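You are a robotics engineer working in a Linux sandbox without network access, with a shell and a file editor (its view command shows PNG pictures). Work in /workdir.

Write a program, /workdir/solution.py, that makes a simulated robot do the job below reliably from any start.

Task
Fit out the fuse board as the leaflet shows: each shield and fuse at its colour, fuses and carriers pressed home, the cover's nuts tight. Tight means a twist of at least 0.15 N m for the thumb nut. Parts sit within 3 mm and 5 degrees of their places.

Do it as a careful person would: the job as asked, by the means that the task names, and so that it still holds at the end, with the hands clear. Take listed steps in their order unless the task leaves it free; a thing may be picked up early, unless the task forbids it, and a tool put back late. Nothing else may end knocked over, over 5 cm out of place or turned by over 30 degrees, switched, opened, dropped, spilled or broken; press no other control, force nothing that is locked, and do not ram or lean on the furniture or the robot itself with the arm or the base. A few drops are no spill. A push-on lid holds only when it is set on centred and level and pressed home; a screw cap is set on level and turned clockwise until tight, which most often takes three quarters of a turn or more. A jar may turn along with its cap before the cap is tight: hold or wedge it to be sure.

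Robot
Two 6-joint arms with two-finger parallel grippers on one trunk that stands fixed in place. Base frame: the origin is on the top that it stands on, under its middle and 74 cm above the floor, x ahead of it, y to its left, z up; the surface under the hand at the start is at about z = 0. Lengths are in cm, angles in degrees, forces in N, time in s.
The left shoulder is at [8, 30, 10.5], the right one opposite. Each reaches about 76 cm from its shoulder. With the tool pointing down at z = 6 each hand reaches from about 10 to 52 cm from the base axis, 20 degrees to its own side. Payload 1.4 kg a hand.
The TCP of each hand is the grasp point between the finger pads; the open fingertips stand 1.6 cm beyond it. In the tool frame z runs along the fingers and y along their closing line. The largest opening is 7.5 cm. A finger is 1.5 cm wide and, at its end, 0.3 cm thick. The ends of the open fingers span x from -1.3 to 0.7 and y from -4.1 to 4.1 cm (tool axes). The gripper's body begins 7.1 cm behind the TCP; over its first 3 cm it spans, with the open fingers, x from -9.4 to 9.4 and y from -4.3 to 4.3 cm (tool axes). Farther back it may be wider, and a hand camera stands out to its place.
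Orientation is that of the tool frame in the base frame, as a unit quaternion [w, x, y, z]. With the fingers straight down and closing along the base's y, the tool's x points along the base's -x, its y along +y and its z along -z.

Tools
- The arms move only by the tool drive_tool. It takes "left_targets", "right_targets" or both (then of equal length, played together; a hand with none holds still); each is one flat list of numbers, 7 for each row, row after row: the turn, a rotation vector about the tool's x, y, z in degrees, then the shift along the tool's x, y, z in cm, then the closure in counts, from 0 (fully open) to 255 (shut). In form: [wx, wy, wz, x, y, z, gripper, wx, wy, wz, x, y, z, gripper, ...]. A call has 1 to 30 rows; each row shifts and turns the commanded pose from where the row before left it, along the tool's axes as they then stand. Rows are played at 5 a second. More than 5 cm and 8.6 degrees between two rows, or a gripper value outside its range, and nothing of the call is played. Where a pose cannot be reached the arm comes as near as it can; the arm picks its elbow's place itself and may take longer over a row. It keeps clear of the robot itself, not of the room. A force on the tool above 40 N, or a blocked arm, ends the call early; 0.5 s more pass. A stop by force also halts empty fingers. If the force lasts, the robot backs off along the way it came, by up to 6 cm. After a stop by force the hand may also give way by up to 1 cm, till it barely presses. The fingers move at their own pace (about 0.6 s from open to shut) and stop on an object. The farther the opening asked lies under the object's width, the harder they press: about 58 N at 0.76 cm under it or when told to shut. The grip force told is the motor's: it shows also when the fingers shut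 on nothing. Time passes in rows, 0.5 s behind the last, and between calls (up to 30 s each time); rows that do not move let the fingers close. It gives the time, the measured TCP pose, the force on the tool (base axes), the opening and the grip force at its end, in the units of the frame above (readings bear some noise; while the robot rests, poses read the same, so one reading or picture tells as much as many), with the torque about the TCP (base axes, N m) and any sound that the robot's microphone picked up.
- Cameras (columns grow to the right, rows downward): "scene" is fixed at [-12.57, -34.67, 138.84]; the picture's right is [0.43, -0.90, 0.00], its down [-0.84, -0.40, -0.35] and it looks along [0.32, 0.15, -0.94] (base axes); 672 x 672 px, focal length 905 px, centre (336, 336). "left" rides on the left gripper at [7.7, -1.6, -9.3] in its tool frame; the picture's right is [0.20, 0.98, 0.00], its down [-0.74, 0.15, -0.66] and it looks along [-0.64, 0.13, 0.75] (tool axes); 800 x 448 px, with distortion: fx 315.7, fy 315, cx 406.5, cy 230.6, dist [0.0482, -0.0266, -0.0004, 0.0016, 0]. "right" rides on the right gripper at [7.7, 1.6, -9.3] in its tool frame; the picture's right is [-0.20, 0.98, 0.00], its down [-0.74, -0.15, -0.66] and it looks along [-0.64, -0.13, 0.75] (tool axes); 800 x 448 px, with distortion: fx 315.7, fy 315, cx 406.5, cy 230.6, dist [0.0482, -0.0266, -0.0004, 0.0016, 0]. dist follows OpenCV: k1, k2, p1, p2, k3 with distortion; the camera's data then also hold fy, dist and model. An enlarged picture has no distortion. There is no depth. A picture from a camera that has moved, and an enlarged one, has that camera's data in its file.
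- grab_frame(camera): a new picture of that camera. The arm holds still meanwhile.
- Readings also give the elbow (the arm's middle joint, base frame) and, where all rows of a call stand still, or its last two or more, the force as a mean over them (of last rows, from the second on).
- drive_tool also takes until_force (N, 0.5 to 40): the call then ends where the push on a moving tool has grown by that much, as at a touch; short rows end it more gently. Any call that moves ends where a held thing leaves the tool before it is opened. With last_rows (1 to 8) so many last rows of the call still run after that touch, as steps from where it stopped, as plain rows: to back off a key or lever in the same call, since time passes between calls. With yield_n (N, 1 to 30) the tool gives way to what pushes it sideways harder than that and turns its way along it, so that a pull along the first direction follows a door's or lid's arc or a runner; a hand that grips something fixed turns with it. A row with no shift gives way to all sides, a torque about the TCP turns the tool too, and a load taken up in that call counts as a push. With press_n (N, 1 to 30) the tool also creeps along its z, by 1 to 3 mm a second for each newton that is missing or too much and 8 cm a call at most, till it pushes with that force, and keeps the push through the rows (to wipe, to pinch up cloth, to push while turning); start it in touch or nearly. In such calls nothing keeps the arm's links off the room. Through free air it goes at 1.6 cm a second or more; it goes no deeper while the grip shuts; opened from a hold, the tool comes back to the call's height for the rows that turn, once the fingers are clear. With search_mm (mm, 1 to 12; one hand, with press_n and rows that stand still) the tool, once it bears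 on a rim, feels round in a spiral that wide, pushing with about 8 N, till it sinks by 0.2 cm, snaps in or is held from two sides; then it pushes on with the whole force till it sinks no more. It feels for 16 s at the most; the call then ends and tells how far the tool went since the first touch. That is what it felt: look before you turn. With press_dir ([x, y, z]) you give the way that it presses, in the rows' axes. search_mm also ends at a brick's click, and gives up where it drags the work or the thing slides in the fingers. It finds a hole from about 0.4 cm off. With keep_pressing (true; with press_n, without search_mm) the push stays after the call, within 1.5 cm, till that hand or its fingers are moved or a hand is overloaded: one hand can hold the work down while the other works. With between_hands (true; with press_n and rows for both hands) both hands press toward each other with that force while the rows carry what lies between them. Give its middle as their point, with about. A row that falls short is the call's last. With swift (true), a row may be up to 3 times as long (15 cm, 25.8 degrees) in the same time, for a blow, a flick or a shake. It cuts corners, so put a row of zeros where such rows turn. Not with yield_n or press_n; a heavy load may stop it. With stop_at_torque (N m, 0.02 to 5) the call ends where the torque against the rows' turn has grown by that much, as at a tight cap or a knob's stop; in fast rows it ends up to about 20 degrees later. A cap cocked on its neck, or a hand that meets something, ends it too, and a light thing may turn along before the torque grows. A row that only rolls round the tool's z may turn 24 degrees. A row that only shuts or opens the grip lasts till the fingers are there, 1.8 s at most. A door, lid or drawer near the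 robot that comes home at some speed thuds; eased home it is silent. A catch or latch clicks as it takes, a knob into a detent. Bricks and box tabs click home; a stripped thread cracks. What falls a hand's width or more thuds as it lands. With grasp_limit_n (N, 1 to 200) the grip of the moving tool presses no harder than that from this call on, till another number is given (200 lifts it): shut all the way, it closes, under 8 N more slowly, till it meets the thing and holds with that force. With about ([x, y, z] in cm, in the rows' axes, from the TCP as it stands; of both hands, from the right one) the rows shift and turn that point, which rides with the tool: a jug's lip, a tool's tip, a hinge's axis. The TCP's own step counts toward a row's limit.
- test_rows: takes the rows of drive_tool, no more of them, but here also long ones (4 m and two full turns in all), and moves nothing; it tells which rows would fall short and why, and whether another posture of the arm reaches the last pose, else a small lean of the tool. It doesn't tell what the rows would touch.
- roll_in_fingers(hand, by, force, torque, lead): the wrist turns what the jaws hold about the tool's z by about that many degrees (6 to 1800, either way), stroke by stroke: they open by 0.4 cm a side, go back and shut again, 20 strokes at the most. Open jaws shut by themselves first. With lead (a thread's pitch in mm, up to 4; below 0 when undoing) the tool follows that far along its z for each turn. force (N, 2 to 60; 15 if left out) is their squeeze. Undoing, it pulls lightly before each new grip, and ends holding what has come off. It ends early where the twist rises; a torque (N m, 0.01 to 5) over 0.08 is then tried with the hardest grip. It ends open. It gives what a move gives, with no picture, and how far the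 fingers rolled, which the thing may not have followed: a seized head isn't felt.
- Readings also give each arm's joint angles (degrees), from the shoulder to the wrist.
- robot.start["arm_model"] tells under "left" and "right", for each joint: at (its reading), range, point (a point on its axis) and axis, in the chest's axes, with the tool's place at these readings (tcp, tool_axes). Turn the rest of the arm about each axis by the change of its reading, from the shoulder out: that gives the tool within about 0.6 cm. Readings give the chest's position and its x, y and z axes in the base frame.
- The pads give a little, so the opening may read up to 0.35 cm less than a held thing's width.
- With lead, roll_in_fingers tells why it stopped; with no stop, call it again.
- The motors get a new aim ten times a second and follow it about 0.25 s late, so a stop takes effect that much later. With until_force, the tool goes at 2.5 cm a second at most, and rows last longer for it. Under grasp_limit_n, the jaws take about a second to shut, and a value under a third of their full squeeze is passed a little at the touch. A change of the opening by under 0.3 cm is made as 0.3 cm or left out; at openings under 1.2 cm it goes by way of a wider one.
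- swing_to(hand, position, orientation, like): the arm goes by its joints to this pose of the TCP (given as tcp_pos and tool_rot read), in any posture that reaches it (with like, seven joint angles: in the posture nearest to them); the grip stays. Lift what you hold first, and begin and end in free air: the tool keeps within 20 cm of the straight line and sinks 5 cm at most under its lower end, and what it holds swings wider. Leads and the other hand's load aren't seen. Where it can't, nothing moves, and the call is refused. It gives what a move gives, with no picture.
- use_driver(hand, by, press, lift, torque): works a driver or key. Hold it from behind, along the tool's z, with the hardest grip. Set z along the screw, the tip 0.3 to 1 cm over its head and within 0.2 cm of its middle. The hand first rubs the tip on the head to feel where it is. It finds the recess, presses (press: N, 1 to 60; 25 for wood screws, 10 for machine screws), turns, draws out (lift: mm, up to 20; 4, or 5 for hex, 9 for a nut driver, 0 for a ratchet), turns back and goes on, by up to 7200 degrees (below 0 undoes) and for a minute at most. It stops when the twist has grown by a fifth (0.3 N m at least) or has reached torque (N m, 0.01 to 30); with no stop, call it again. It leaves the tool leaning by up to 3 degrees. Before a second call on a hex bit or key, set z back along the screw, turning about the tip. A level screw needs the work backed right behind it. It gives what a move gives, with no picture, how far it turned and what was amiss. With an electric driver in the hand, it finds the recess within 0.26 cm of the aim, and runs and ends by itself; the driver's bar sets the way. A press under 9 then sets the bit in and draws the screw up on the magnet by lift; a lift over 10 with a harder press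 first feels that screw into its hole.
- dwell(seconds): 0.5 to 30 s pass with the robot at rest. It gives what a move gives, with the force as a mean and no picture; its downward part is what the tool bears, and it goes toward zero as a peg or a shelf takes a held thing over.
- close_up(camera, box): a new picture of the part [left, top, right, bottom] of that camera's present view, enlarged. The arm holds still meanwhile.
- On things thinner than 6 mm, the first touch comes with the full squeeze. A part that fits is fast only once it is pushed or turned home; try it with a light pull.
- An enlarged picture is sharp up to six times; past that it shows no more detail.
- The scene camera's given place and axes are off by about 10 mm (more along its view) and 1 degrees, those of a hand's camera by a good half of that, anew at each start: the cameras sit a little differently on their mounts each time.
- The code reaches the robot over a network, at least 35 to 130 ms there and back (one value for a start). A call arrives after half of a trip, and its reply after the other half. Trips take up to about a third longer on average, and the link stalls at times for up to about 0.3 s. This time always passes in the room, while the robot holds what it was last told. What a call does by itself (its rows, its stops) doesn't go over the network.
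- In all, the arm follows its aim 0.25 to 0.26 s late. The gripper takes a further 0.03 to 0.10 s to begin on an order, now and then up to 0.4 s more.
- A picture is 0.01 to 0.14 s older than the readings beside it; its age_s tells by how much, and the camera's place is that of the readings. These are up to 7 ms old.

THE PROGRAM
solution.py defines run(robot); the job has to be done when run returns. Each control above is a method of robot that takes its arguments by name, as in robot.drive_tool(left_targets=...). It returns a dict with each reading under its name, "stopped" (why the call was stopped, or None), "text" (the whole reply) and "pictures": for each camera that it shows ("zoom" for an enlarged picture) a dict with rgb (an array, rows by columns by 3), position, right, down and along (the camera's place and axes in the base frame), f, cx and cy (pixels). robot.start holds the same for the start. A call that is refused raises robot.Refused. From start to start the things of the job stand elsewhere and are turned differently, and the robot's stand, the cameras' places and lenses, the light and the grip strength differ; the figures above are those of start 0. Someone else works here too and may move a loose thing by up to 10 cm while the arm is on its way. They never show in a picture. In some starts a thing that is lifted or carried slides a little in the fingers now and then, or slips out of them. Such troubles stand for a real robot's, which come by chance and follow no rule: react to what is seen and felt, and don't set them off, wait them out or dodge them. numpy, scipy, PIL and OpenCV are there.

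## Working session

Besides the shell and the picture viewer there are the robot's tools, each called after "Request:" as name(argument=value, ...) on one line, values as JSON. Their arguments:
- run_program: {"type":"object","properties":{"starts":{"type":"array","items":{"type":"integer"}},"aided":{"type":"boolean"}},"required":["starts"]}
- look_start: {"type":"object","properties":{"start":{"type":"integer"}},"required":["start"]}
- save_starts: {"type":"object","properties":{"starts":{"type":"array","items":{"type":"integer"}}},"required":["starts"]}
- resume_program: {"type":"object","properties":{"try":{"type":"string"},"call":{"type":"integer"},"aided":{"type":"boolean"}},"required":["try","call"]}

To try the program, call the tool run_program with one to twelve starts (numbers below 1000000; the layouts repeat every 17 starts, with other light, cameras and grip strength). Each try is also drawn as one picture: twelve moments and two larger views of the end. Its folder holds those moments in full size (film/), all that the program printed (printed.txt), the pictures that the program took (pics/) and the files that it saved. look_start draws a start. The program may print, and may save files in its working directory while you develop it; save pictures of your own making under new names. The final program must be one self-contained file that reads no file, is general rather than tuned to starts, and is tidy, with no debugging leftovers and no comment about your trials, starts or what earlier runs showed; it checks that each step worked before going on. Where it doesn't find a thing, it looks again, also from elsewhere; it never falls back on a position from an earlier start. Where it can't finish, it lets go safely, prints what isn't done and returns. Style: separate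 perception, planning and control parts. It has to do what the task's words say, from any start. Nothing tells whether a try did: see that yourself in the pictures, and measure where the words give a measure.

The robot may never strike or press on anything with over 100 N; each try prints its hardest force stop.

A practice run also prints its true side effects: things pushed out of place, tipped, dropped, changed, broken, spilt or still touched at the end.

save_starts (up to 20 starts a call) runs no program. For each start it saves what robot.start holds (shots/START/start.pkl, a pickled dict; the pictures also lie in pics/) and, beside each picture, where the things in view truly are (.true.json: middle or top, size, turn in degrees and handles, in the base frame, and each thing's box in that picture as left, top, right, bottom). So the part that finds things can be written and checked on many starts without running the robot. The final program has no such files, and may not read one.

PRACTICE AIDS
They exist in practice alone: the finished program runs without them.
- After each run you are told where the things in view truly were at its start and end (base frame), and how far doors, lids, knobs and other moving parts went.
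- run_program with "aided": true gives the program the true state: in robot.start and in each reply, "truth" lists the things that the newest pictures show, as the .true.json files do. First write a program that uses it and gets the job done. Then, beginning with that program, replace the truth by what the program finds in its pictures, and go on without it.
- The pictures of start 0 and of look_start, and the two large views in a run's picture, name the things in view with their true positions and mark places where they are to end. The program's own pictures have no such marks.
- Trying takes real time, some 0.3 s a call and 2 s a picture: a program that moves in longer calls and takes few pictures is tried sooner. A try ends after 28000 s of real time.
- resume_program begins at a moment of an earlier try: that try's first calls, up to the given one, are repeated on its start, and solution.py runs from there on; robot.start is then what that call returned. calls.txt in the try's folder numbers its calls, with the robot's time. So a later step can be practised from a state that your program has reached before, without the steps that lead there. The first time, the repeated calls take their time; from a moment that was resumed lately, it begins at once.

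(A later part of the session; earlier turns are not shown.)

```bash
cd /workdir && cat src/00_head* src/10_geometry* src/20_shape* src/22_things*
```

```text
"""Fits out the fuse board: shields, fuses, carriers, cover and thumb nuts, in the leaflet's order.

The file has five parts: geometry, models, perception, planning and control, followed by the job
that ties them together. Lengths are in cm, angles in degrees, forces in N and torques in N m.
"""
import itertools
import math
from collections import namedtuple
from functools import lru_cache

import cv2
import numpy as np
from scipy.spatial import ConvexHull
from scipy.spatial.transform import Rotation


class Setback(Exception):
    """A step didn't work out."""


# ======================================================================================
# Geometry
# ======================================================================================

X, Y, Z = np.eye(3)
DOWN = np.diag([-1.0, 1.0, -1.0])


def unit(v):
    v = np.asarray(v, float)
    return v / np.maximum(np.linalg.norm(v, axis=-1, keepdims=True), 1e-9)


def dot(a, b):
    return (a * b).sum(-1)


def norm(v):
    return float(np.linalg.norm(v))


def wrap(angle, period=360):
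    return (angle + period / 2) % period - period / 2


def bearing(v):
    return math.degrees(math.atan2(v[1], v[0]))


def turn(vector):
    """Rotation matrix of a rotation vector."""
    return cv2.Rodrigues(np.radians(np.asarray(vector, float)))[0]


def turn_of(rotation):
    """Rotation vector of a rotation matrix."""
    return np.degrees(Rotation.from_matrix(rotation).as_rotvec())


def squared_up(rotation):
    u, _, v = np.linalg.svd(rotation)
    return u @ v


def frame(place=(0, 0, 0), rotation=None):
    pose = np.eye(4)
    pose[:3, 3] = place
    if rotation is not None:
        pose[:3, :3] = rotation
    return pose


def upright(place, yaw):
    return frame(place, turn(Z * yaw))


def inverse(pose):
    return frame(-pose[:3, :3].T @ pose[:3, 3], pose[:3, :3].T)


def carry(pose, points):
    return np.asarray(points, float) @ pose[:3, :3].T + pose[:3, 3]


def shifted(pose, shift):
    return frame(pose[:3, 3] + shift, pose[:3, :3])


def raised(pose, height):
    return shifted(pose, Z * height)


def stepped(pose, step):
    """The pose after a shift and a turn (six numbers) along its own axes."""
    return pose @ frame(step[:3], turn(step[3:]))


def step_between(first, second):
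    change = inverse(first) @ second
    return np.r_[change[:3, 3], turn_of(change[:3, :3])]


def blend(first, second, share):
    return stepped(first, step_between(first, second) * share)


def tool_turn(yaw, pitch=0, roll=0):
    """Fingers down, turned by yaw, then leant about the closing line (pitch) and across it (roll)."""
    return turn(Z * yaw) @ DOWN @ turn(Y * pitch) @ turn(X * roll)


class Solid:
    """A convex body, given by its corners and by the planes of its faces."""

    def __init__(self, corners, planes=None):
        self.corners = np.asarray(corners, float)
        if planes is None:
            planes = np.unique(ConvexHull(self.corners).equations.round(6), axis=0)
        self.planes = planes
        self.middle = self.corners.mean(0)
        self.radius = np.linalg.norm(self.corners - self.middle, axis=1).max()

    @classmethod
    def box(cls, low, high):
        planes = np.c_[np.vstack([np.eye(3), -np.eye(3)]), np.r_[-np.array(high), low]]
        return cls(list(itertools.product(*zip(low, high))), planes)

    @classmethod
    def rod(cls, start, end, radius):
        rim = radius * circle(np.subtract(end, start), 12)
        return cls(np.vstack([rim + start, rim + end]))

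    def at(self, pose):
        normals = self.planes[:, :3] @ pose[:3, :3].T
        return Solid(carry(pose, self.corners), np.c_[normals, self.planes[:, 3] - normals @ pose[:3, 3]])

    def depths(self, points):
        """How far points lie outside the body; negative inside."""
        return (points @ self.planes[:, :3].T + self.planes[:, 3]).max(1)

    def hides(self, eye, points, grow=0.0):
        """Whether the body, grown a little, lies between the eye and each point."""
        room = grow - self.planes[:, 3] - self.planes[:, :3] @ eye
        rate = (points - eye) @ self.planes[:, :3].T
        rate[rate == 0] = 1e-12
        share = room / rate
        enter = np.where(rate < 0, share, 0).max(1)
        leave = np.where(rate > 0, share, 1).min(1)
        return enter < np.minimum(leave, 1)


def circle(axis, count):
    """Unit vectors spread evenly round an axis."""
    axis = unit(axis)
    first = unit(np.cross(axis, (0.6, 0.48, 0.64)))
    angles = np.arange(count)[:, None] * 2 * np.pi / count
    return first * np.cos(angles) + np.cross(axis, first) * np.sin(angles)


def hidden(solids, eye, points, grow=0.0):
    covered = np.zeros(len(points), bool)
    for solid in solids:
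        covered |= solid.hides(eye, points, grow)
    return covered


def clearance(points, solids, enough=3.0):
    """The least distance from points to bodies, as far as it is under enough."""
    least = enough
    for solid in solids:
        near = points[np.abs(points - solid.middle).max(1) < solid.radius + enough]
        if len(near):
            least = min(least, solid.depths(near).min())
    return least


# ======================================================================================
# Models: the shapes of the things and of the hand, and the arm's kinematics
# ======================================================================================

ANY = (0, 0, 0)
EDGE, PAINT, FLANK = 0, 1, 2
Outline = namedtuple("Outline", "index points outward")


class Shape:
    """A thing as a camera sees it: samples along its edges, and the bodies that it is made of.

    A sample knows the normals of the two faces that meet in it, how round the edge is there, and
    which way the colour changes from the outside to the inside (ANY where that isn't known).
    """

    def __init__(self):
        self.solids = []
        self.table = np.zeros((0, 18))

    def add(self, points, along, face, side, radius, style, step, weight=1.0):
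        parts = [(along, 3), (face, 3), (side, 3), (unit(step), 3), (radius, 1), (style, 1), (weight, 1)]
        columns = [np.broadcast_to(np.asarray(value, float), (len(points), width)) for value, width in parts]
        self.table = np.vstack([self.table, np.hstack([points] + columns)])
        self.points, self.along, self.face, self.side, self.step = np.split(self.table[:, :15], 5, axis=1)
        self.radius, self.style, self.weight = self.table[:, 15:].T

    def edge(self, start, end, face, side, count, step, radius=0.0, style=EDGE, weight=1.0):
        along = unit(np.subtract(end, start))
        points = np.linspace(start + along * 0.1, end - along * 0.1, count)
        self.add(points, along, face, side, radius, style, step, weight)

    def patch(self, low, high, z, counts, step, facing=1):
        """A level rectangle that is painted on a face or, facing inward (-1), cut out of it."""
        for y, side in ((low[1], -Y), (high[1], Y)):
            self.edge((low[0], y, z), (high[0], y, z), Z, side * facing, counts[0], step, style=PAINT)
        for x, side in ((low[0], -X), (high[0], X)):
            self.edge((x, low[1], z), (x, high[1], z), Z, side * facing, counts[1], step, style=PAINT)

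    def box(self, low, high, counts, step, radius=0.0, foot=True, solid=True, weight=1.0):
        low, high = np.array(low, float), np.array(high, float)
        if solid:
            self.solids.append(Solid.box(low + 0.25 * radius, high - 0.25 * radius))
        half, axes = (high - low) / 2 - radius, np.eye(3)
        for k, first, second in itertools.product(range(3), (-1, 1), (-1, 1)):
            face, side = axes[(k + 1) % 3] * first, axes[(k + 2) % 3] * second
            if counts[k] and (foot or (face + side)[2] >= 0):
                middle, reach = (low + high) / 2 + (face + side) * half, axes[k] * half
                self.edge(middle - reach, middle + reach, face, side, counts[k], step, radius, EDGE, weight)

    def rim(self, centre, axis, size, count, step, radius=0.0, style=EDGE, facing=1, weight=1.0):
        spokes = circle(axis, count)
        points = centre + spokes * (size - radius * facing) - axis * radius
        self.add(points, np.cross(axis, spokes), axis, spokes * facing, radius, style, step, weight)

    def band(self, centre, axis, size, count, step):
        """A line round a rod where its colour changes."""
        spokes = circle(axis, count)
        self.add(centre + spokes * size, np.cross(axis, spokes), spokes, axis, 0, PAINT, step)

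    def rod(self, start, end, size, count, step, weight=1.0):
        self.edge(start, end, ANY, ANY, count, step, size, FLANK, weight)
        self.edge(end, start, ANY, ANY, count, step, size, FLANK, weight)
        self.solids.append(Solid.rod(start, end, size))

    def outline(self, eye):
        """The samples that show as a contour from an eye, given in the shape's own frame."""
        sight = unit(eye - self.points)
        on_face, on_side = dot(sight, self.face), dot(sight, self.side)
        outward = unit(np.cross(self.along, sight))
        lean = np.where(self.style == PAINT, dot(outward, self.side), dot(outward, self.face + self.side))
        outward *= np.where((self.style != FLANK) & (lean < 0), -1, 1)[:, None]
        back = sight - self.along * dot(sight, self.along)[:, None]
        share = np.clip(self.radius / norm(eye) / np.maximum(np.linalg.norm(back, axis=1), 0.05), 0, 0.9)[:, None]
        points = self.points + self.radius[:, None] * (outward * np.sqrt(1 - share ** 2) + unit(back) * share)
        contour = (np.maximum(on_face, on_side) > 0.05) & (np.minimum(on_face, on_side) <= 0)
        index = np.flatnonzero(np.select([self.style == EDGE, self.style == PAINT], [contour, on_face > 0.1], True))
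        index = index[~hidden(self.solids, eye, points[index] + outward[index] * 0.03, -0.02)]
        return Outline(index, points[index], outward[index])

    def bodies(self, pose):
        return [solid.at(pose) for solid in self.solids]


COLOURS = ("white", "blue", "red", "green")
TINTS = {"white": (1, 1, 1), "blue": (-0.5, -0.3, 0.8), "red": (0.8, -0.45, -0.4), "green": (-0.6, 0.7, -0.3),
         "cream": (0.6, 0.55, -0.3), "brass": (0.5, 0.1, -0.85), "wood": (0.5, 0.0, -0.85), "dark": (-1, -1, -1)}

# The board's frame: the origin on the table under the middle of the slots, x from white to green.
SLOT_PITCH = 3.4
BOARD_TOP = 4.2
PEDESTAL_TOP = 5.9
STUD_X = 8.3
PILLAR_TOP = 8.63
STUD_TOP = 10.14
CLIP_FLOOR = 6.12
CARRIER_LEVEL = 6.8
COVER_LEVEL = 8.05
NUT_LEVEL = 9.5

SHIELD_HALF = np.array([1.45, 2.65, 0.5])
CARRIER_HALF = np.array([1.36, 2.3, 1.59])
COVER_HALF = np.array([9.6, 3.47, 2.6])
COVER_PLATE = 0.85
NUT_HALF = np.array([1.05, 1.05, 0.7])
REST_HALF = np.array([7.5, 2.8, 1.15])
FUSE_SIZES = {"white": (0.3175, 1.15), "blue": (0.52, 1.3), "red": (0.635, 1.45), "green": (0.835, 1.75)}


def slot_x(slot):
    return (slot - 1.5) * SLOT_PITCH


def mouth(kind):
    """How far above its seat a fuse lies on its clips before it is pressed in."""
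    return 0.35 + 0.6 * kind.half[0]


def board_shape():
    shape = Shape()
    for slot, step in enumerate([(1, 1, 1), (-0.1, 0.35, 0.93), (1, 0, 0), (-0.2, 0.95, 0.2)]):
        x = slot_x(slot)
        shape.patch((x - 1.3, -5.52), (x + 1.3, -4.71), BOARD_TOP + 0.02, (12, 4), step)
        shape.box((x - 1, -1.9, BOARD_TOP - 1), (x + 1, 1.9, PEDESTAL_TOP), (5, 8, 0), ANY, 0.2, False, weight=0.3)
    shape.box((-12.11, -7.5, 0.1), (16.93, 7.5, 1.14), (40, 24, 2), (0.3, -0.2, -0.9), 0.15)
    shape.box((-10.18, -5.76, 1.14), (14.96, 5.76, BOARD_TOP), (40, 20, 4), (-1, -0.9, -0.6), 0.46)
    shape.box((10.9, -3, BOARD_TOP), (13.9, 3, 5.11), (8, 16, 2), (1, 1, 0.8), 0.12)
    shape.box((11.8, -1.79, 5.11), (12.97, -0.44, 6.14), (4, 4, 2), (0, -1, -0.8), 0.15)
    for x in (-STUD_X, STUD_X):
        shape.rod((x, 0, BOARD_TOP), (x, 0, PILLAR_TOP), 0.56, 10, ANY)
        shape.rim((x, 0, PILLAR_TOP), Z, 0.56, 16, ANY, 0.05)
        shape.rod((x, 0, PILLAR_TOP), (x, 0, STUD_TOP - 0.1), 0.25, 6, ANY)
    return shape


def shield_shape(colour):
    shape, step = Shape(), TINTS[colour]
    (width, length, height), inner_width, inner_length, radius = SHIELD_HALF, 1.07, 1.97, 0.08
    shape.box(-SHIELD_HALF, SHIELD_HALF, (12, 20, 4), step, radius, solid=False)
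    for sign in (-1, 1):
        xs, ys = sorted((sign * inner_width, sign * width)), sorted((sign * inner_length, sign * length))
        shape.solids.append(Solid.box((xs[0], -length, -height), (xs[1], length, height)))
        shape.solids.append(Solid.box((-width, ys[0], -height), (width, ys[1], height)))
        x, y = sign * (inner_width + radius), sign * (inner_length + radius)
        for up in (-1, 1):
            z = up * (height - radius)
            shape.edge((x, -inner_length, z), (x, inner_length, z), Z * up, -X * sign, 14, step, radius)
            shape.edge((-inner_width, y, z), (inner_width, y, z), Z * up, -Y * sign, 8, step, radius)
    return shape


def fuse_shape(colour):
    shape, step = Shape(), TINTS[colour]
    radius, length = FUSE_SIZES[colour]
    body = length - 0.5
    shape.rod(-Y * body, Y * body, radius - 0.02, 14, step)
    for way in (-Y, Y):
        shape.rod(way * body, way * length, radius, 3, ANY, 0.5)
        shape.rim(way * length, way, radius, 24, ANY, 0.05, weight=0.5)
        shape.band(way * body, way, radius, 28, step)
    return shape


def carrier_shape():
    shape = Shape()
    shape.box(-CARRIER_HALF, CARRIER_HALF, (12, 20, 14), TINTS["cream"], 0.08)
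    return shape


def cover_shape():
    """The cover is clear; its dark frames, its handle and its holes show."""
    shape, step = Shape(), (-0.3, -0.68, -0.68)
    length, width, height = COVER_HALF
    shape.box((-length, -width, 0.71), (length, width, COVER_PLATE), (30, 12, 0), step, 0.03, False, False)
    shape.patch((-9.02, -2.89), (9.02, 2.89), COVER_PLATE, (30, 10), step, -1)
    shape.box((-2.465, -0.565, COVER_PLATE), (2.465, 0.565, height), (14, 4, 4), step, 0.15)
    for sign in (-1, 1):
        for x, y, z, side in ((length, width, 0.71, -Z), (9.5, 3.35, -1.96, Z), (9.5, 3.35, -height, -Z)):
            shape.edge((-x, sign * y, z), (x, sign * y, z), Y * sign, side, 24, step, style=PAINT)
            shape.edge((sign * x, -y, z), (sign * x, y, z), X * sign, side, 10, step, style=PAINT)
        shape.rim(np.array([sign * STUD_X, 0, 0.8]), Z, 0.34, 12, TINTS["dark"], style=PAINT, weight=0.5)
    return shape


def nut_shape():
    shape, step = Shape(), TINTS["brass"]
    radius, _, height = NUT_HALF
    shape.rod(-Z * 0.16, Z * height, radius, 6, step)
    shape.rim(Z * height, Z, radius, 36, step, 0.02)
    shape.rim(-Z * 0.16, -Z, radius, 36, step, 0.02)
    shape.rim(Z * height, Z, 0.27, 20, TINTS["dark"], style=PAINT)
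    return shape


def rest_shape():
    shape = Shape()
    length, width, height = REST_HALF
    shape.box(-REST_HALF, (length, width, 1.1 - height), (30, 12, 2), TINTS["wood"], 0.1)
    return shape


def leaflet_shape():
    """The leaflet stands like a tent; its printed face looks along -y."""
    shape = Shape()
    half, foot, top = 21.0, 9.65, np.array([0, 3.6, 26.5])
    low, rise = np.array([0, -foot, 0]), unit(top + Y * foot)
    facing = np.cross(X, rise)
    shape.edge(low - X * half, low + X * half, facing, -rise, 60, (1, 1, 0.7), style=PAINT)
    for side in (-X, X):
        shape.edge(low + side * half, low + side * half + rise * 16, facing, side, 20, (1, 1, 0.7), style=PAINT)
    shape.solids.append(Solid([corner + side * half for corner in (low, top, Y * foot) for side in (-X, X)]))
    return shape


class Kind:
    """One sort of thing: its shape, its colour, and how high its middle is when it lies on the table."""

    def __init__(self, family, colour, shape, half, count=1):
        self.family, self.colour, self.shape, self.half, self.count = family, colour, shape, np.array(half), count
        self.name = "%s %s" % (colour, family) if family in ("shield", "fuse") else family
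        self.height = 0.0 if family in ("board", "leaflet") else self.half[2]
        self.depth_doubt = 0.6 if family in ("fuse", "nut") else 0    # the height of small things can't be told so well
        self.flat = 10 if self.depth_doubt else math.degrees(0.38 / self.half.max())    # the slope that passes for level
        self.solids = shape.solids if family in ("board", "leaflet", "shield") else [Solid.box(-self.half, self.half)]


BOARD = Kind("board", "brown", board_shape(), (14.5, 7.5, 5))
LEAFLET = Kind("leaflet", "white", leaflet_shape(), (21, 9.65, 13))
REST = Kind("rest", "wood", rest_shape(), REST_HALF)
SHIELDS = [Kind("shield", colour, shield_shape(colour), SHIELD_HALF) for colour in COLOURS]
FUSES = [Kind("fuse", colour, fuse_shape(colour), np.array(FUSE_SIZES[colour])[[0, 1, 0]]) for colour in COLOURS]
CARRIER = Kind("carrier", "cream", carrier_shape(), CARRIER_HALF, 4)
COVER = Kind("cover", "dark", cover_shape(), COVER_HALF)
NUT = Kind("nut", "brass", nut_shape(), NUT_HALF, 2)
LOOSE = [REST, COVER, CARRIER, *SHIELDS, NUT, *FUSES]


# A finger in the tool frame, from its tip back: z, x of its front edge, x of its back edge, thickness.
FINGER = np.array([(1.62, 0.71, -0.65, 0.3), (-1.19, 0.7, -2.85, 0.77), (-4.5, 0.76, -5.4, 2.13),
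                   (-7.1, 0.76, -7.4, 2.13)])
FINGERTIP = FINGER[0, 0]
WIDEST = 7.5


@lru_cache(64)
def finger_shape(opening):
    shape, step = Shape(), TINTS["dark"]
    for sign in (-1, 1):
        def at(x, thickness, z):
            return np.array([x, sign * (opening / 2 + thickness), z])

        inward = -Y * sign
        shape.edge(at(0.71, 0, 1.4), at(0.65, 0, -1), inward, X, 12, step)
        shape.edge(at(0.45, 0, 1.6), at(-0.8, 0, 1.43), inward, Z, 8, step)
        shape.edge(at(-0.8, 0, 1.38), at(-5.03, 0.17, -4), inward, unit((-1, 0, 0.6)), 30, step)
        shape.edge(at(0.7, 0.32, 1.4), at(0.72, 0.77, -1.19), unit((0, sign, 0.2)), X, 16, step)
        shape.edge(at(0.72, 0.77, -1.19), at(0.76, 2.13, -4.5), unit((0, sign, 0.4)), X, 16, step)
    return shape


@lru_cache(64)
def hand_solids(opening):
    """The fingers and the gripper's body in the tool frame, for what they hide from a camera."""
    solids = [Solid.box((-9.4, -4.3, -22), (1.0, 4.3, -7.1))]
    for sign, pair in itertools.product((-1, 1), zip(FINGER, FINGER[1:])):
        solids.append(Solid([(x, sign * (opening / 2 + out), z) for z, front, back, thickness in pair
                             for x in (front, back) for out in (0, thickness)]))
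    return solids


@lru_cache(64)
def finger_points(opening):
    """Points on the fingers' surface, close together near the tips."""
    points = []
    for z in (FINGERTIP, 1.2, 0.7, 0.1, -0.5, -1.2, -2, -3, -4, -5, -6):
        front, back, thickness = (np.interp(-z, -FINGER[:, 0], FINGER[:, k]) for k in (1, 2, 3))
        points += [(x, sign * (opening / 2 + out), z) for x in np.linspace(back, front, 3 + int((front - back) / 0.9))
                   for out in (0, thickness) for sign in (-1, 1)]
    return np.array(points)


def grid(*ranges):
    return np.array(list(itertools.product(*ranges)), float)


def body_points(camera):
    """Points on the gripper's body and on the camera that rides at the given place."""
    body = grid(np.linspace(-9.4, 0.8, 7), np.linspace(-4.3, 4.3, 6), (-7.1, -10))
    wrist = grid((-8.4, -4.4, -0.4), (-4, 0, 4), (-14, -18, -22, -26))
    lens = grid((-1.7, 0, 1.7), (-1.7, 0, 1.7), (-2, 0, 2)) + camera
    return np.vstack([body, wrist, lens, np.linspace((0, 0, -12), camera, 6)])
```

```bash
cd /workdir && cat src/24_* src/30_* src/32_*
```

```text
JOINTS = [0, 1, 3, 4, 5, 6]
STIFFNESS = np.radians([80, 80, 80, 10, 10, 10])    # N m for each degree that a joint trails its aim


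class Kinematics:
    """The nominal chain of one arm, as robot.start tells it."""

    def __init__(self, start, side):
        model, chest = start["arm_model"][side], np.array(start["chest position"])
        self.home = np.array(model["at"])[JOINTS]
        self.limits = np.array(model["range"])[JOINTS]
        self.points = np.array(model["point"])[JOINTS] + chest
        self.axes = unit(np.array(model["axis"])[JOINTS])
        self.tool = frame(np.array(model["tcp"]) + chest, squared_up(np.array(model["tool_axes"]).T))
        self.foot = self.points[0] * (1, 1, 0)

    def chain(self, joints):
        """The tool's pose, and a point on and the direction of each joint's axis."""
        rotation, shift, points, axes = np.eye(3), np.zeros(3), [], []
        for point, axis, angle in zip(self.points, self.axes, joints - self.home):
            points.append(rotation @ point + shift)
            axes.append(rotation @ axis)
            rotation = rotation @ turn(axis * angle)
            shift = points[-1] - rotation @ point
        return frame(shift, rotation) @ self.tool, np.array(points), np.array(axes)

    def pose(self, joints):
        return self.chain(joints)[0]

    def jacobian(self, joints, point=None):
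        """The tool's pose, and how a point that rides on it shifts and turns with each joint."""
        pose, points, axes = self.chain(joints)
        lever = (pose[:3, 3] if point is None else point) - points
        return pose, np.vstack([np.radians(np.cross(axes, lever)).T, axes.T])

    def solve(self, pose, joints=None):
        """The joint angles for a pose, whatever their limits; None where the arm is too short."""
        if joints is None:
            azimuth = bearing(carry(pose, (-4.4, 0, -16.5)) - self.foot)
            roll = wrap(bearing(pose[:3, 1]) - 90 - azimuth)
            joints = np.array([azimuth * self.axes[0, 2], 25, 85, 70, 90, roll * self.axes[5, 2]])
        for _ in range(16):
            now, jacobian = self.jacobian(joints)
            turning = np.degrees(cv2.Rodrigues(pose[:3, :3] @ now[:3, :3].T)[0].ravel())
            error = np.r_[pose[:3, 3] - now[:3, 3], turning]
            if np.abs(error).max() < 2e-3:
                return joints
            step = np.linalg.solve(jacobian.T @ jacobian + 1e-5 * np.eye(6), jacobian.T @ error)
            joints = joints + step * min(1, 30 / np.abs(step).max())
        return None

    def margin(self, joints):
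        """Degrees to the nearest joint limit, counting a stretched elbow as one."""
        if joints is None:
            return -90.0
        return min((joints - self.limits[:, 0]).min(), (self.limits[:, 1] - joints).min(), joints[2] - 22)

    def loads(self, joints):
        """The arm's own weight as a torque on each joint, in rough units."""
        pose, points, axes = self.chain(joints)
        masses = [((points[1] + points[2]) / 2, 1.0, 1), ((points[2] + points[3]) / 2, 1.0, 2),
                  (points[4], 0.5, 3), ((points[5] + pose[:3, 3]) / 2, 0.7, 5)]
        loads = np.zeros(6)
        for place, mass, last in masses:
            loads[:last + 1] += mass * dot(np.cross(place - points, -Z), axes)[:last + 1] / 30
        return loads


    def stand(self):
        """The arm's foot plate and column."""
        return [Solid.box(self.foot - (3.8, 10.3, 0), self.foot + (3.8, 10.3, 0.4)),
                Solid.rod(self.foot, self.foot + Z * 14, 4.6)]

    def links(self, joints):
        """Bodies round the upper arm, the forearm and the wrist."""
        points = self.chain(joints)[1]
        ends = [(points[1], points[2], 4.6), (points[2], points[3], 5.5), (points[3], points[5], 6.0)]
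        return [Solid.rod(start - unit(end - start) * 3, end + unit(end - start) * 4, size) for start, end, size in ends]


POLE = [Solid.rod((0, 0, 0), (0, 0, 12), 6.0), Solid.rod((0, 0, 0), (0, 0, 60), 3.2)]

# ======================================================================================
# Perception
# ======================================================================================

Fit = namedtuple("Fit", "pose spread score")
Edges = namedtuple("Edges", "view points normals targets weights found")


def spread_of(*deviations):
    return np.diag(np.square(np.array(deviations, float)))


def camera_pose(picture):
    return frame(picture["position"], squared_up(np.column_stack([picture[k] for k in ("right", "down", "along")])))


class View:
    """A picture without distortion, with the place of its camera and the bodies that stand in its way."""

    def __init__(self, rgb, focal, centre, pose, blocks=()):
        self.smooth = cv2.GaussianBlur(rgb.astype(np.float32), (0, 0), 0.8)
        self.log = np.log(self.smooth + 8)
        self.size = np.array(rgb.shape[1::-1])
        self.focal, self.centre = focal, np.array(centre) - 0.5
        self.pose, self.blocks = pose, list(blocks)

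    @property
    def eye(self):
        return self.pose[:3, 3]

    def local(self, points):
        return (np.asarray(points, float) - self.eye) @ self.pose[:3, :3]

    def project(self, local):
        return local[..., :2] * (self.focal / np.maximum(local[..., 2:], 1e-3)) + self.centre.astype(local.dtype)

    def pixels(self, points):
        return self.project(self.local(points))

    def scale(self, point):
        """Pixels to a cm at a point."""
        return self.focal / max(self.local(point)[2], 2.0)

    def ground(self, pixel, height):
        """The point at a height that shows at a pixel; far away where the pixel looks above it."""
        ray = self.pose[:3, :3] @ np.r_[(pixel - self.centre) / self.focal, 1]
        return self.eye + ray * (height - self.eye[2]) / min(ray[2], -0.02)

    def shows(self, points, blocks=(), border=3):
        pixels = self.pixels(points)
        shown = ((pixels > border) & (pixels < self.size - 1 - border)).all(1) & (self.local(points)[:, 2] > 2)
        shown[shown] = ~hidden(self.blocks + list(blocks), self.eye, points[shown], 0.03)
        return shown

    def sample(self, image, pixels):
        pixels = pixels.astype(np.float32)
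        return cv2.remap(image, pixels[..., 0], pixels[..., 1], cv2.INTER_LINEAR, borderMode=cv2.BORDER_REPLICATE)

    def contour(self, shape, pose, blocks=()):
        """The samples of a shape that show in this picture, in the shape's frame."""
        outline = shape.outline(carry(inverse(pose), self.eye))
        shown = self.shows(carry(pose, outline.points), blocks)
        return Outline(*(column[shown] for column in outline))

    def rates(self, pose, points, normals):
        """Pixels that points of a thing move along normals with each shift and turn of the thing."""
        local = self.local(carry(pose, points))
        depth = local[:, 2:]
        rate = np.hstack([normals / depth, -dot(normals, local[:, :2])[:, None] / depth ** 2]) * self.focal
        rate = rate @ self.pose[:3, :3].T @ pose[:3, :3]
        return np.hstack([rate, np.radians(np.cross(points, rate))])


def find_edges(view, shape, pose, reach, blocks):
    """Looks across a shape's contour, reach pixels each way, for the edges of the picture."""
    index, points, outward = view.contour(shape, pose, blocks)
    if len(index) == 0:
        return None
    pixels = view.pixels(carry(pose, points))
    tangents = unit(view.pixels(carry(pose, points + 0.01 * shape.along[index])) - pixels)
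    normals = tangents[:, ::-1] * (1, -1)
    normals *= np.where(dot(normals, view.pixels(carry(pose, points + 0.01 * outward)) - pixels) < 0, -1, 1)[:, None]
    offsets = np.arange(-reach - 1, reach + 2)
    lines = pixels[:, None] + normals[:, None] * offsets[:, None]
    colours = sum(view.sample(view.smooth, lines + tangents[:, None] * side) for side in (-1.5, 0, 1.5)) / 3
    change, step, offsets = (colours[:, :-2] - colours[:, 2:]) / 2, shape.step[index], offsets[1:-1]
    strength = np.where(step.any(1)[:, None], dot(change, step[:, None]), np.linalg.norm(change, axis=2))
    shaded = (step.min(1) > 0.55)[:, None]    # in shade, white may be darker than what lies behind it
    strength = np.maximum(strength, -0.7 * strength * shaded)
    middle = strength[:, 1:-1]
    peaks = np.where((middle > strength[:, :-2]) & (middle >= strength[:, 2:]), middle, 0)
    best = np.argmax(np.sqrt(np.maximum(peaks, 0)) * np.exp(-0.5 * (offsets[1:-1] / reach) ** 2), axis=1)
    rows = np.arange(len(index))
    before, peak, after = (strength[rows, best + k] for k in range(3))
    shift = offsets[best + 1] + np.clip(0.5 * (before - after) / np.minimum(before - 2 * peak + after, -1e-6), -1, 1)
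    found = peaks[rows, best] > 2.5
    return Edges(view, points, normals, pixels + normals * shift[:, None], shape.weight[index],
                 found * np.clip(peak / 8, 0, 1))


def misses(edges, pose):
    return dot(edges.targets - edges.view.pixels(carry(pose, edges.points)), edges.normals)


def fit(views, shape, guess, spread, reach, blocks=(), start=None):
    """Lays a shape onto the edges in some pictures.

    The guess may be off as the covariance spread says; edges are sought within reach cm of it. The
    score is the share of the contour that an edge bears out.
    """
    pose, prior = guess if start is None else start, np.linalg.inv(spread)
    scales = [view.scale(pose[:3, 3]) for view in views]
    reaches = [reach]
    while reaches[-1] * max(scales) > 4:
        reaches.append(reaches[-1] * 0.6)
    for reach in reaches + reaches[-1:]:
        spans = [max(3, round(reach * scale)) for scale in scales]
        seen = [(find_edges(view, shape, pose, span, blocks), span) for view, span in zip(views, spans)]
        seen = [(edges, span) for edges, span in seen if edges]
        if not seen:
            return Fit(guess, spread, 0.0)
        for lap in range(4):
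            matrix, pull = prior.copy(), -prior @ step_between(guess, pose)
            for edges, span in seen:
                miss, rates = misses(edges, pose), edges.view.rates(pose, edges.points, edges.normals)
                slack = max(0.8, span * 0.5 * 0.6 ** lap)
                weights = edges.weights * edges.found / (1 + (miss / slack) ** 2) ** 2 / slack ** 2
                matrix += rates.T @ (rates * weights[:, None])
                pull += rates.T @ (weights * miss)
            pose = stepped(pose, np.linalg.solve(matrix, pull))
    agreed = total = 0
    for edges, _ in seen:
        close = np.abs(misses(edges, pose)) < max(1.0, 0.03 * edges.view.scale(pose[:3, 3]))
        agreed += edges.weights @ (close & (edges.found > 0))
        total += edges.weights.sum()
    step = step_between(guess, pose)
    likely = step @ prior @ step < 60
    return Fit(pose, np.linalg.inv(matrix), likely * agreed / (total + 3))


def scan(view, shape, poses, radius, blocks=(), grain=0.15, normal=Z):
    """Slides a shape from each pose over the plane with the given normal, within radius cm.

    Gives (contrast, pose) for the place where the colours inside and outside its contour differ most
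    in the expected way, the best first.
    """
    results = []
    for pose in poses:
        index, points, outward = view.contour(shape, pose, blocks)
        known = shape.step[index].any(1)
        if known.sum() < 8:
            continue
        index, points, outward = index[known], carry(pose, points[known]), outward[known] @ pose[:3, :3].T
        place = pose[:3, 3]
        gap = max(grain, 1.5 / view.scale(place))
        span = np.arange(-math.ceil(radius / gap / 1.2), math.ceil(radius / gap / 1.2) + 1) * gap * 1.2
        shifts = grid(span, span) @ circle(normal, 4)[:2]
        slides = (shifts @ view.pose[:3, :3]).astype(np.float32)[:, None]
        inner, outer = (view.sample(view.log, view.project(view.local(points + outward * side).astype(np.float32) + slides))
                        for side in (-gap, gap))
        weights = shape.weight[index]
        contrast = np.tanh(dot(inner - outer, shape.step[index]) / 0.25) @ weights / (weights.sum() + 6)
        best = np.argmax(contrast)
        results.append((contrast[best], shifted(pose, shifts[best])))
    return sorted(results, key=lambda result: -result[0])


def locate(views, shape, poses, radius, spread, blocks=(), tries=2, grain=0.15, normal=Z):
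    """Scans the first picture from some poses and fits the shape at the best places."""
    fits = [fit(views, shape, pose, spread, 2 * grain, blocks)
            for contrast, pose in scan(views[0], shape, poses, radius, blocks, grain, normal)[:tries] if contrast > 0.2]
    return max(fits, key=lambda found: found.score, default=Fit(poses[0], spread, 0.0))


def camera_doubt(camera, pose, size):
    """The covariance of where a thing seems to be, seen by a camera whose mount is off by about size."""
    between = inverse(pose) @ camera
    rotation, place = between[:3, :3], between[:3, 3]
    effect = np.block([[rotation, np.radians(np.cross(place, rotation.T).T)], [np.zeros((3, 3)), rotation]])
    return effect @ spread_of(0.7, 0.7, 1.6, 0.8, 0.8, 0.8) @ effect.T * size ** 2


def find_mount(shots, nominal):
    """A hand camera's true pose in the tool frame, from (view, opening) pairs that show the fingers."""
    first, opening = shots[0]
    for view, _ in shots:
        view.pose, view.blocks = np.eye(4), []
    tool = inverse(nominal)
    spread = camera_doubt(np.eye(4), tool, 0.6)
    starts = [shifted(tool, Z * depth) for depth in np.arange(-2.4, 2.5, 0.4)]
    start = locate([first], finger_shape(opening), starts, 1.6, spread, tries=3, grain=0.1).pose
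    scores = []
    for view, opening in shots:
        tool, spread, score = fit([view], finger_shape(opening), tool, spread, 0.12, start=start)
        start = tool
        scores.append(score)
    return inverse(tool), min(scores)


class Calibration:
    """How far the arms' true joint angles lie from their readings, and where the board stands.

    Each joint has an offset, gives way under the arm's weight and trails by its play when it moves.
    A Kalman filter learns these from things that are seen to lie flat and from the board.
    """

    SLOTS = {"left": slice(0, 18), "right": slice(18, 36)}

    def __init__(self):
        mean = [0, 0, 0, 0, 0, 0] + [0, 0.3, 0.5, 1.8, 0, 0] + [0.15, 0.05, 0.05, 0.05, 0.05, 0.05]
        deviation = [1, 1, 1.2, 2.5, 2, 2] + [0, 0.5, 0.7, 1.5, 1.2, 0] + [0.05] * 6
        self.state = np.array(mean * 2 + [0, 0, 0], float)
        self.spread = spread_of(*deviation * 2, 4, 4, 6)
        self.board_known = False

    @property
    def board(self):
        return upright((*self.state[36:38], 0), self.state[38])

    def set_board(self, pose):
        self.state[36:] = *pose[:2, 3], bearing(pose[:3, 0])
        self.board_known = True

    @staticmethod
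    def terms(kin, joints, heading):
        return np.hstack([np.eye(6), np.diag(kin.loads(joints)), -np.diag(heading)])

    def bend(self, side, kin, joints, heading):
        return self.terms(kin, joints, heading) @ self.state[self.SLOTS[side]]

    def learn(self, side, kin, joints, heading, seen, height=None):
        """Takes in a fit of the board or, with a height, of a thing that lies flat at that height."""
        place, rotation = seen.pose[:3, 3], seen.pose[:3, :3]
        rates = np.zeros((6, len(self.state)))
        jacobian = kin.jacobian(joints + self.bend(side, kin, joints, heading), place)[1]
        rates[:, self.SLOTS[side]] = jacobian @ self.terms(kin, joints, heading)
        if height is None:
            rates[[0, 1, 5], [36, 37, 38]] = -1
            error, rows = np.r_[place - self.board[:3, 3], turn_of(rotation @ self.board[:3, :3].T)], slice(6)
        else:
            up = rotation[:, 2] * np.sign(rotation[2, 2])
            error, rows = np.r_[0, 0, place[2] - height, np.degrees(np.cross(Z, up))], slice(2, 5)
        axes = np.kron(np.eye(2), rotation)
        noise = 4 * axes @ seen.spread @ axes.T + spread_of(0.06, 0.06, 0.08, 0.2, 0.2, 0.2)
        rates, error, noise = rates[rows], error[rows], noise[rows, rows]
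        drift = np.zeros(len(self.state))
        drift[self.SLOTS[side]][:6] = 0.03 ** 2
        spread = self.spread + np.diag(drift)
        surprise = np.linalg.inv(rates @ spread @ rates.T + noise)
        if error @ surprise @ error > 60:
            return False
        gain = spread @ rates.T @ surprise
        self.state = self.state - gain @ error
        self.spread = spread - gain @ rates @ spread
        return True
```

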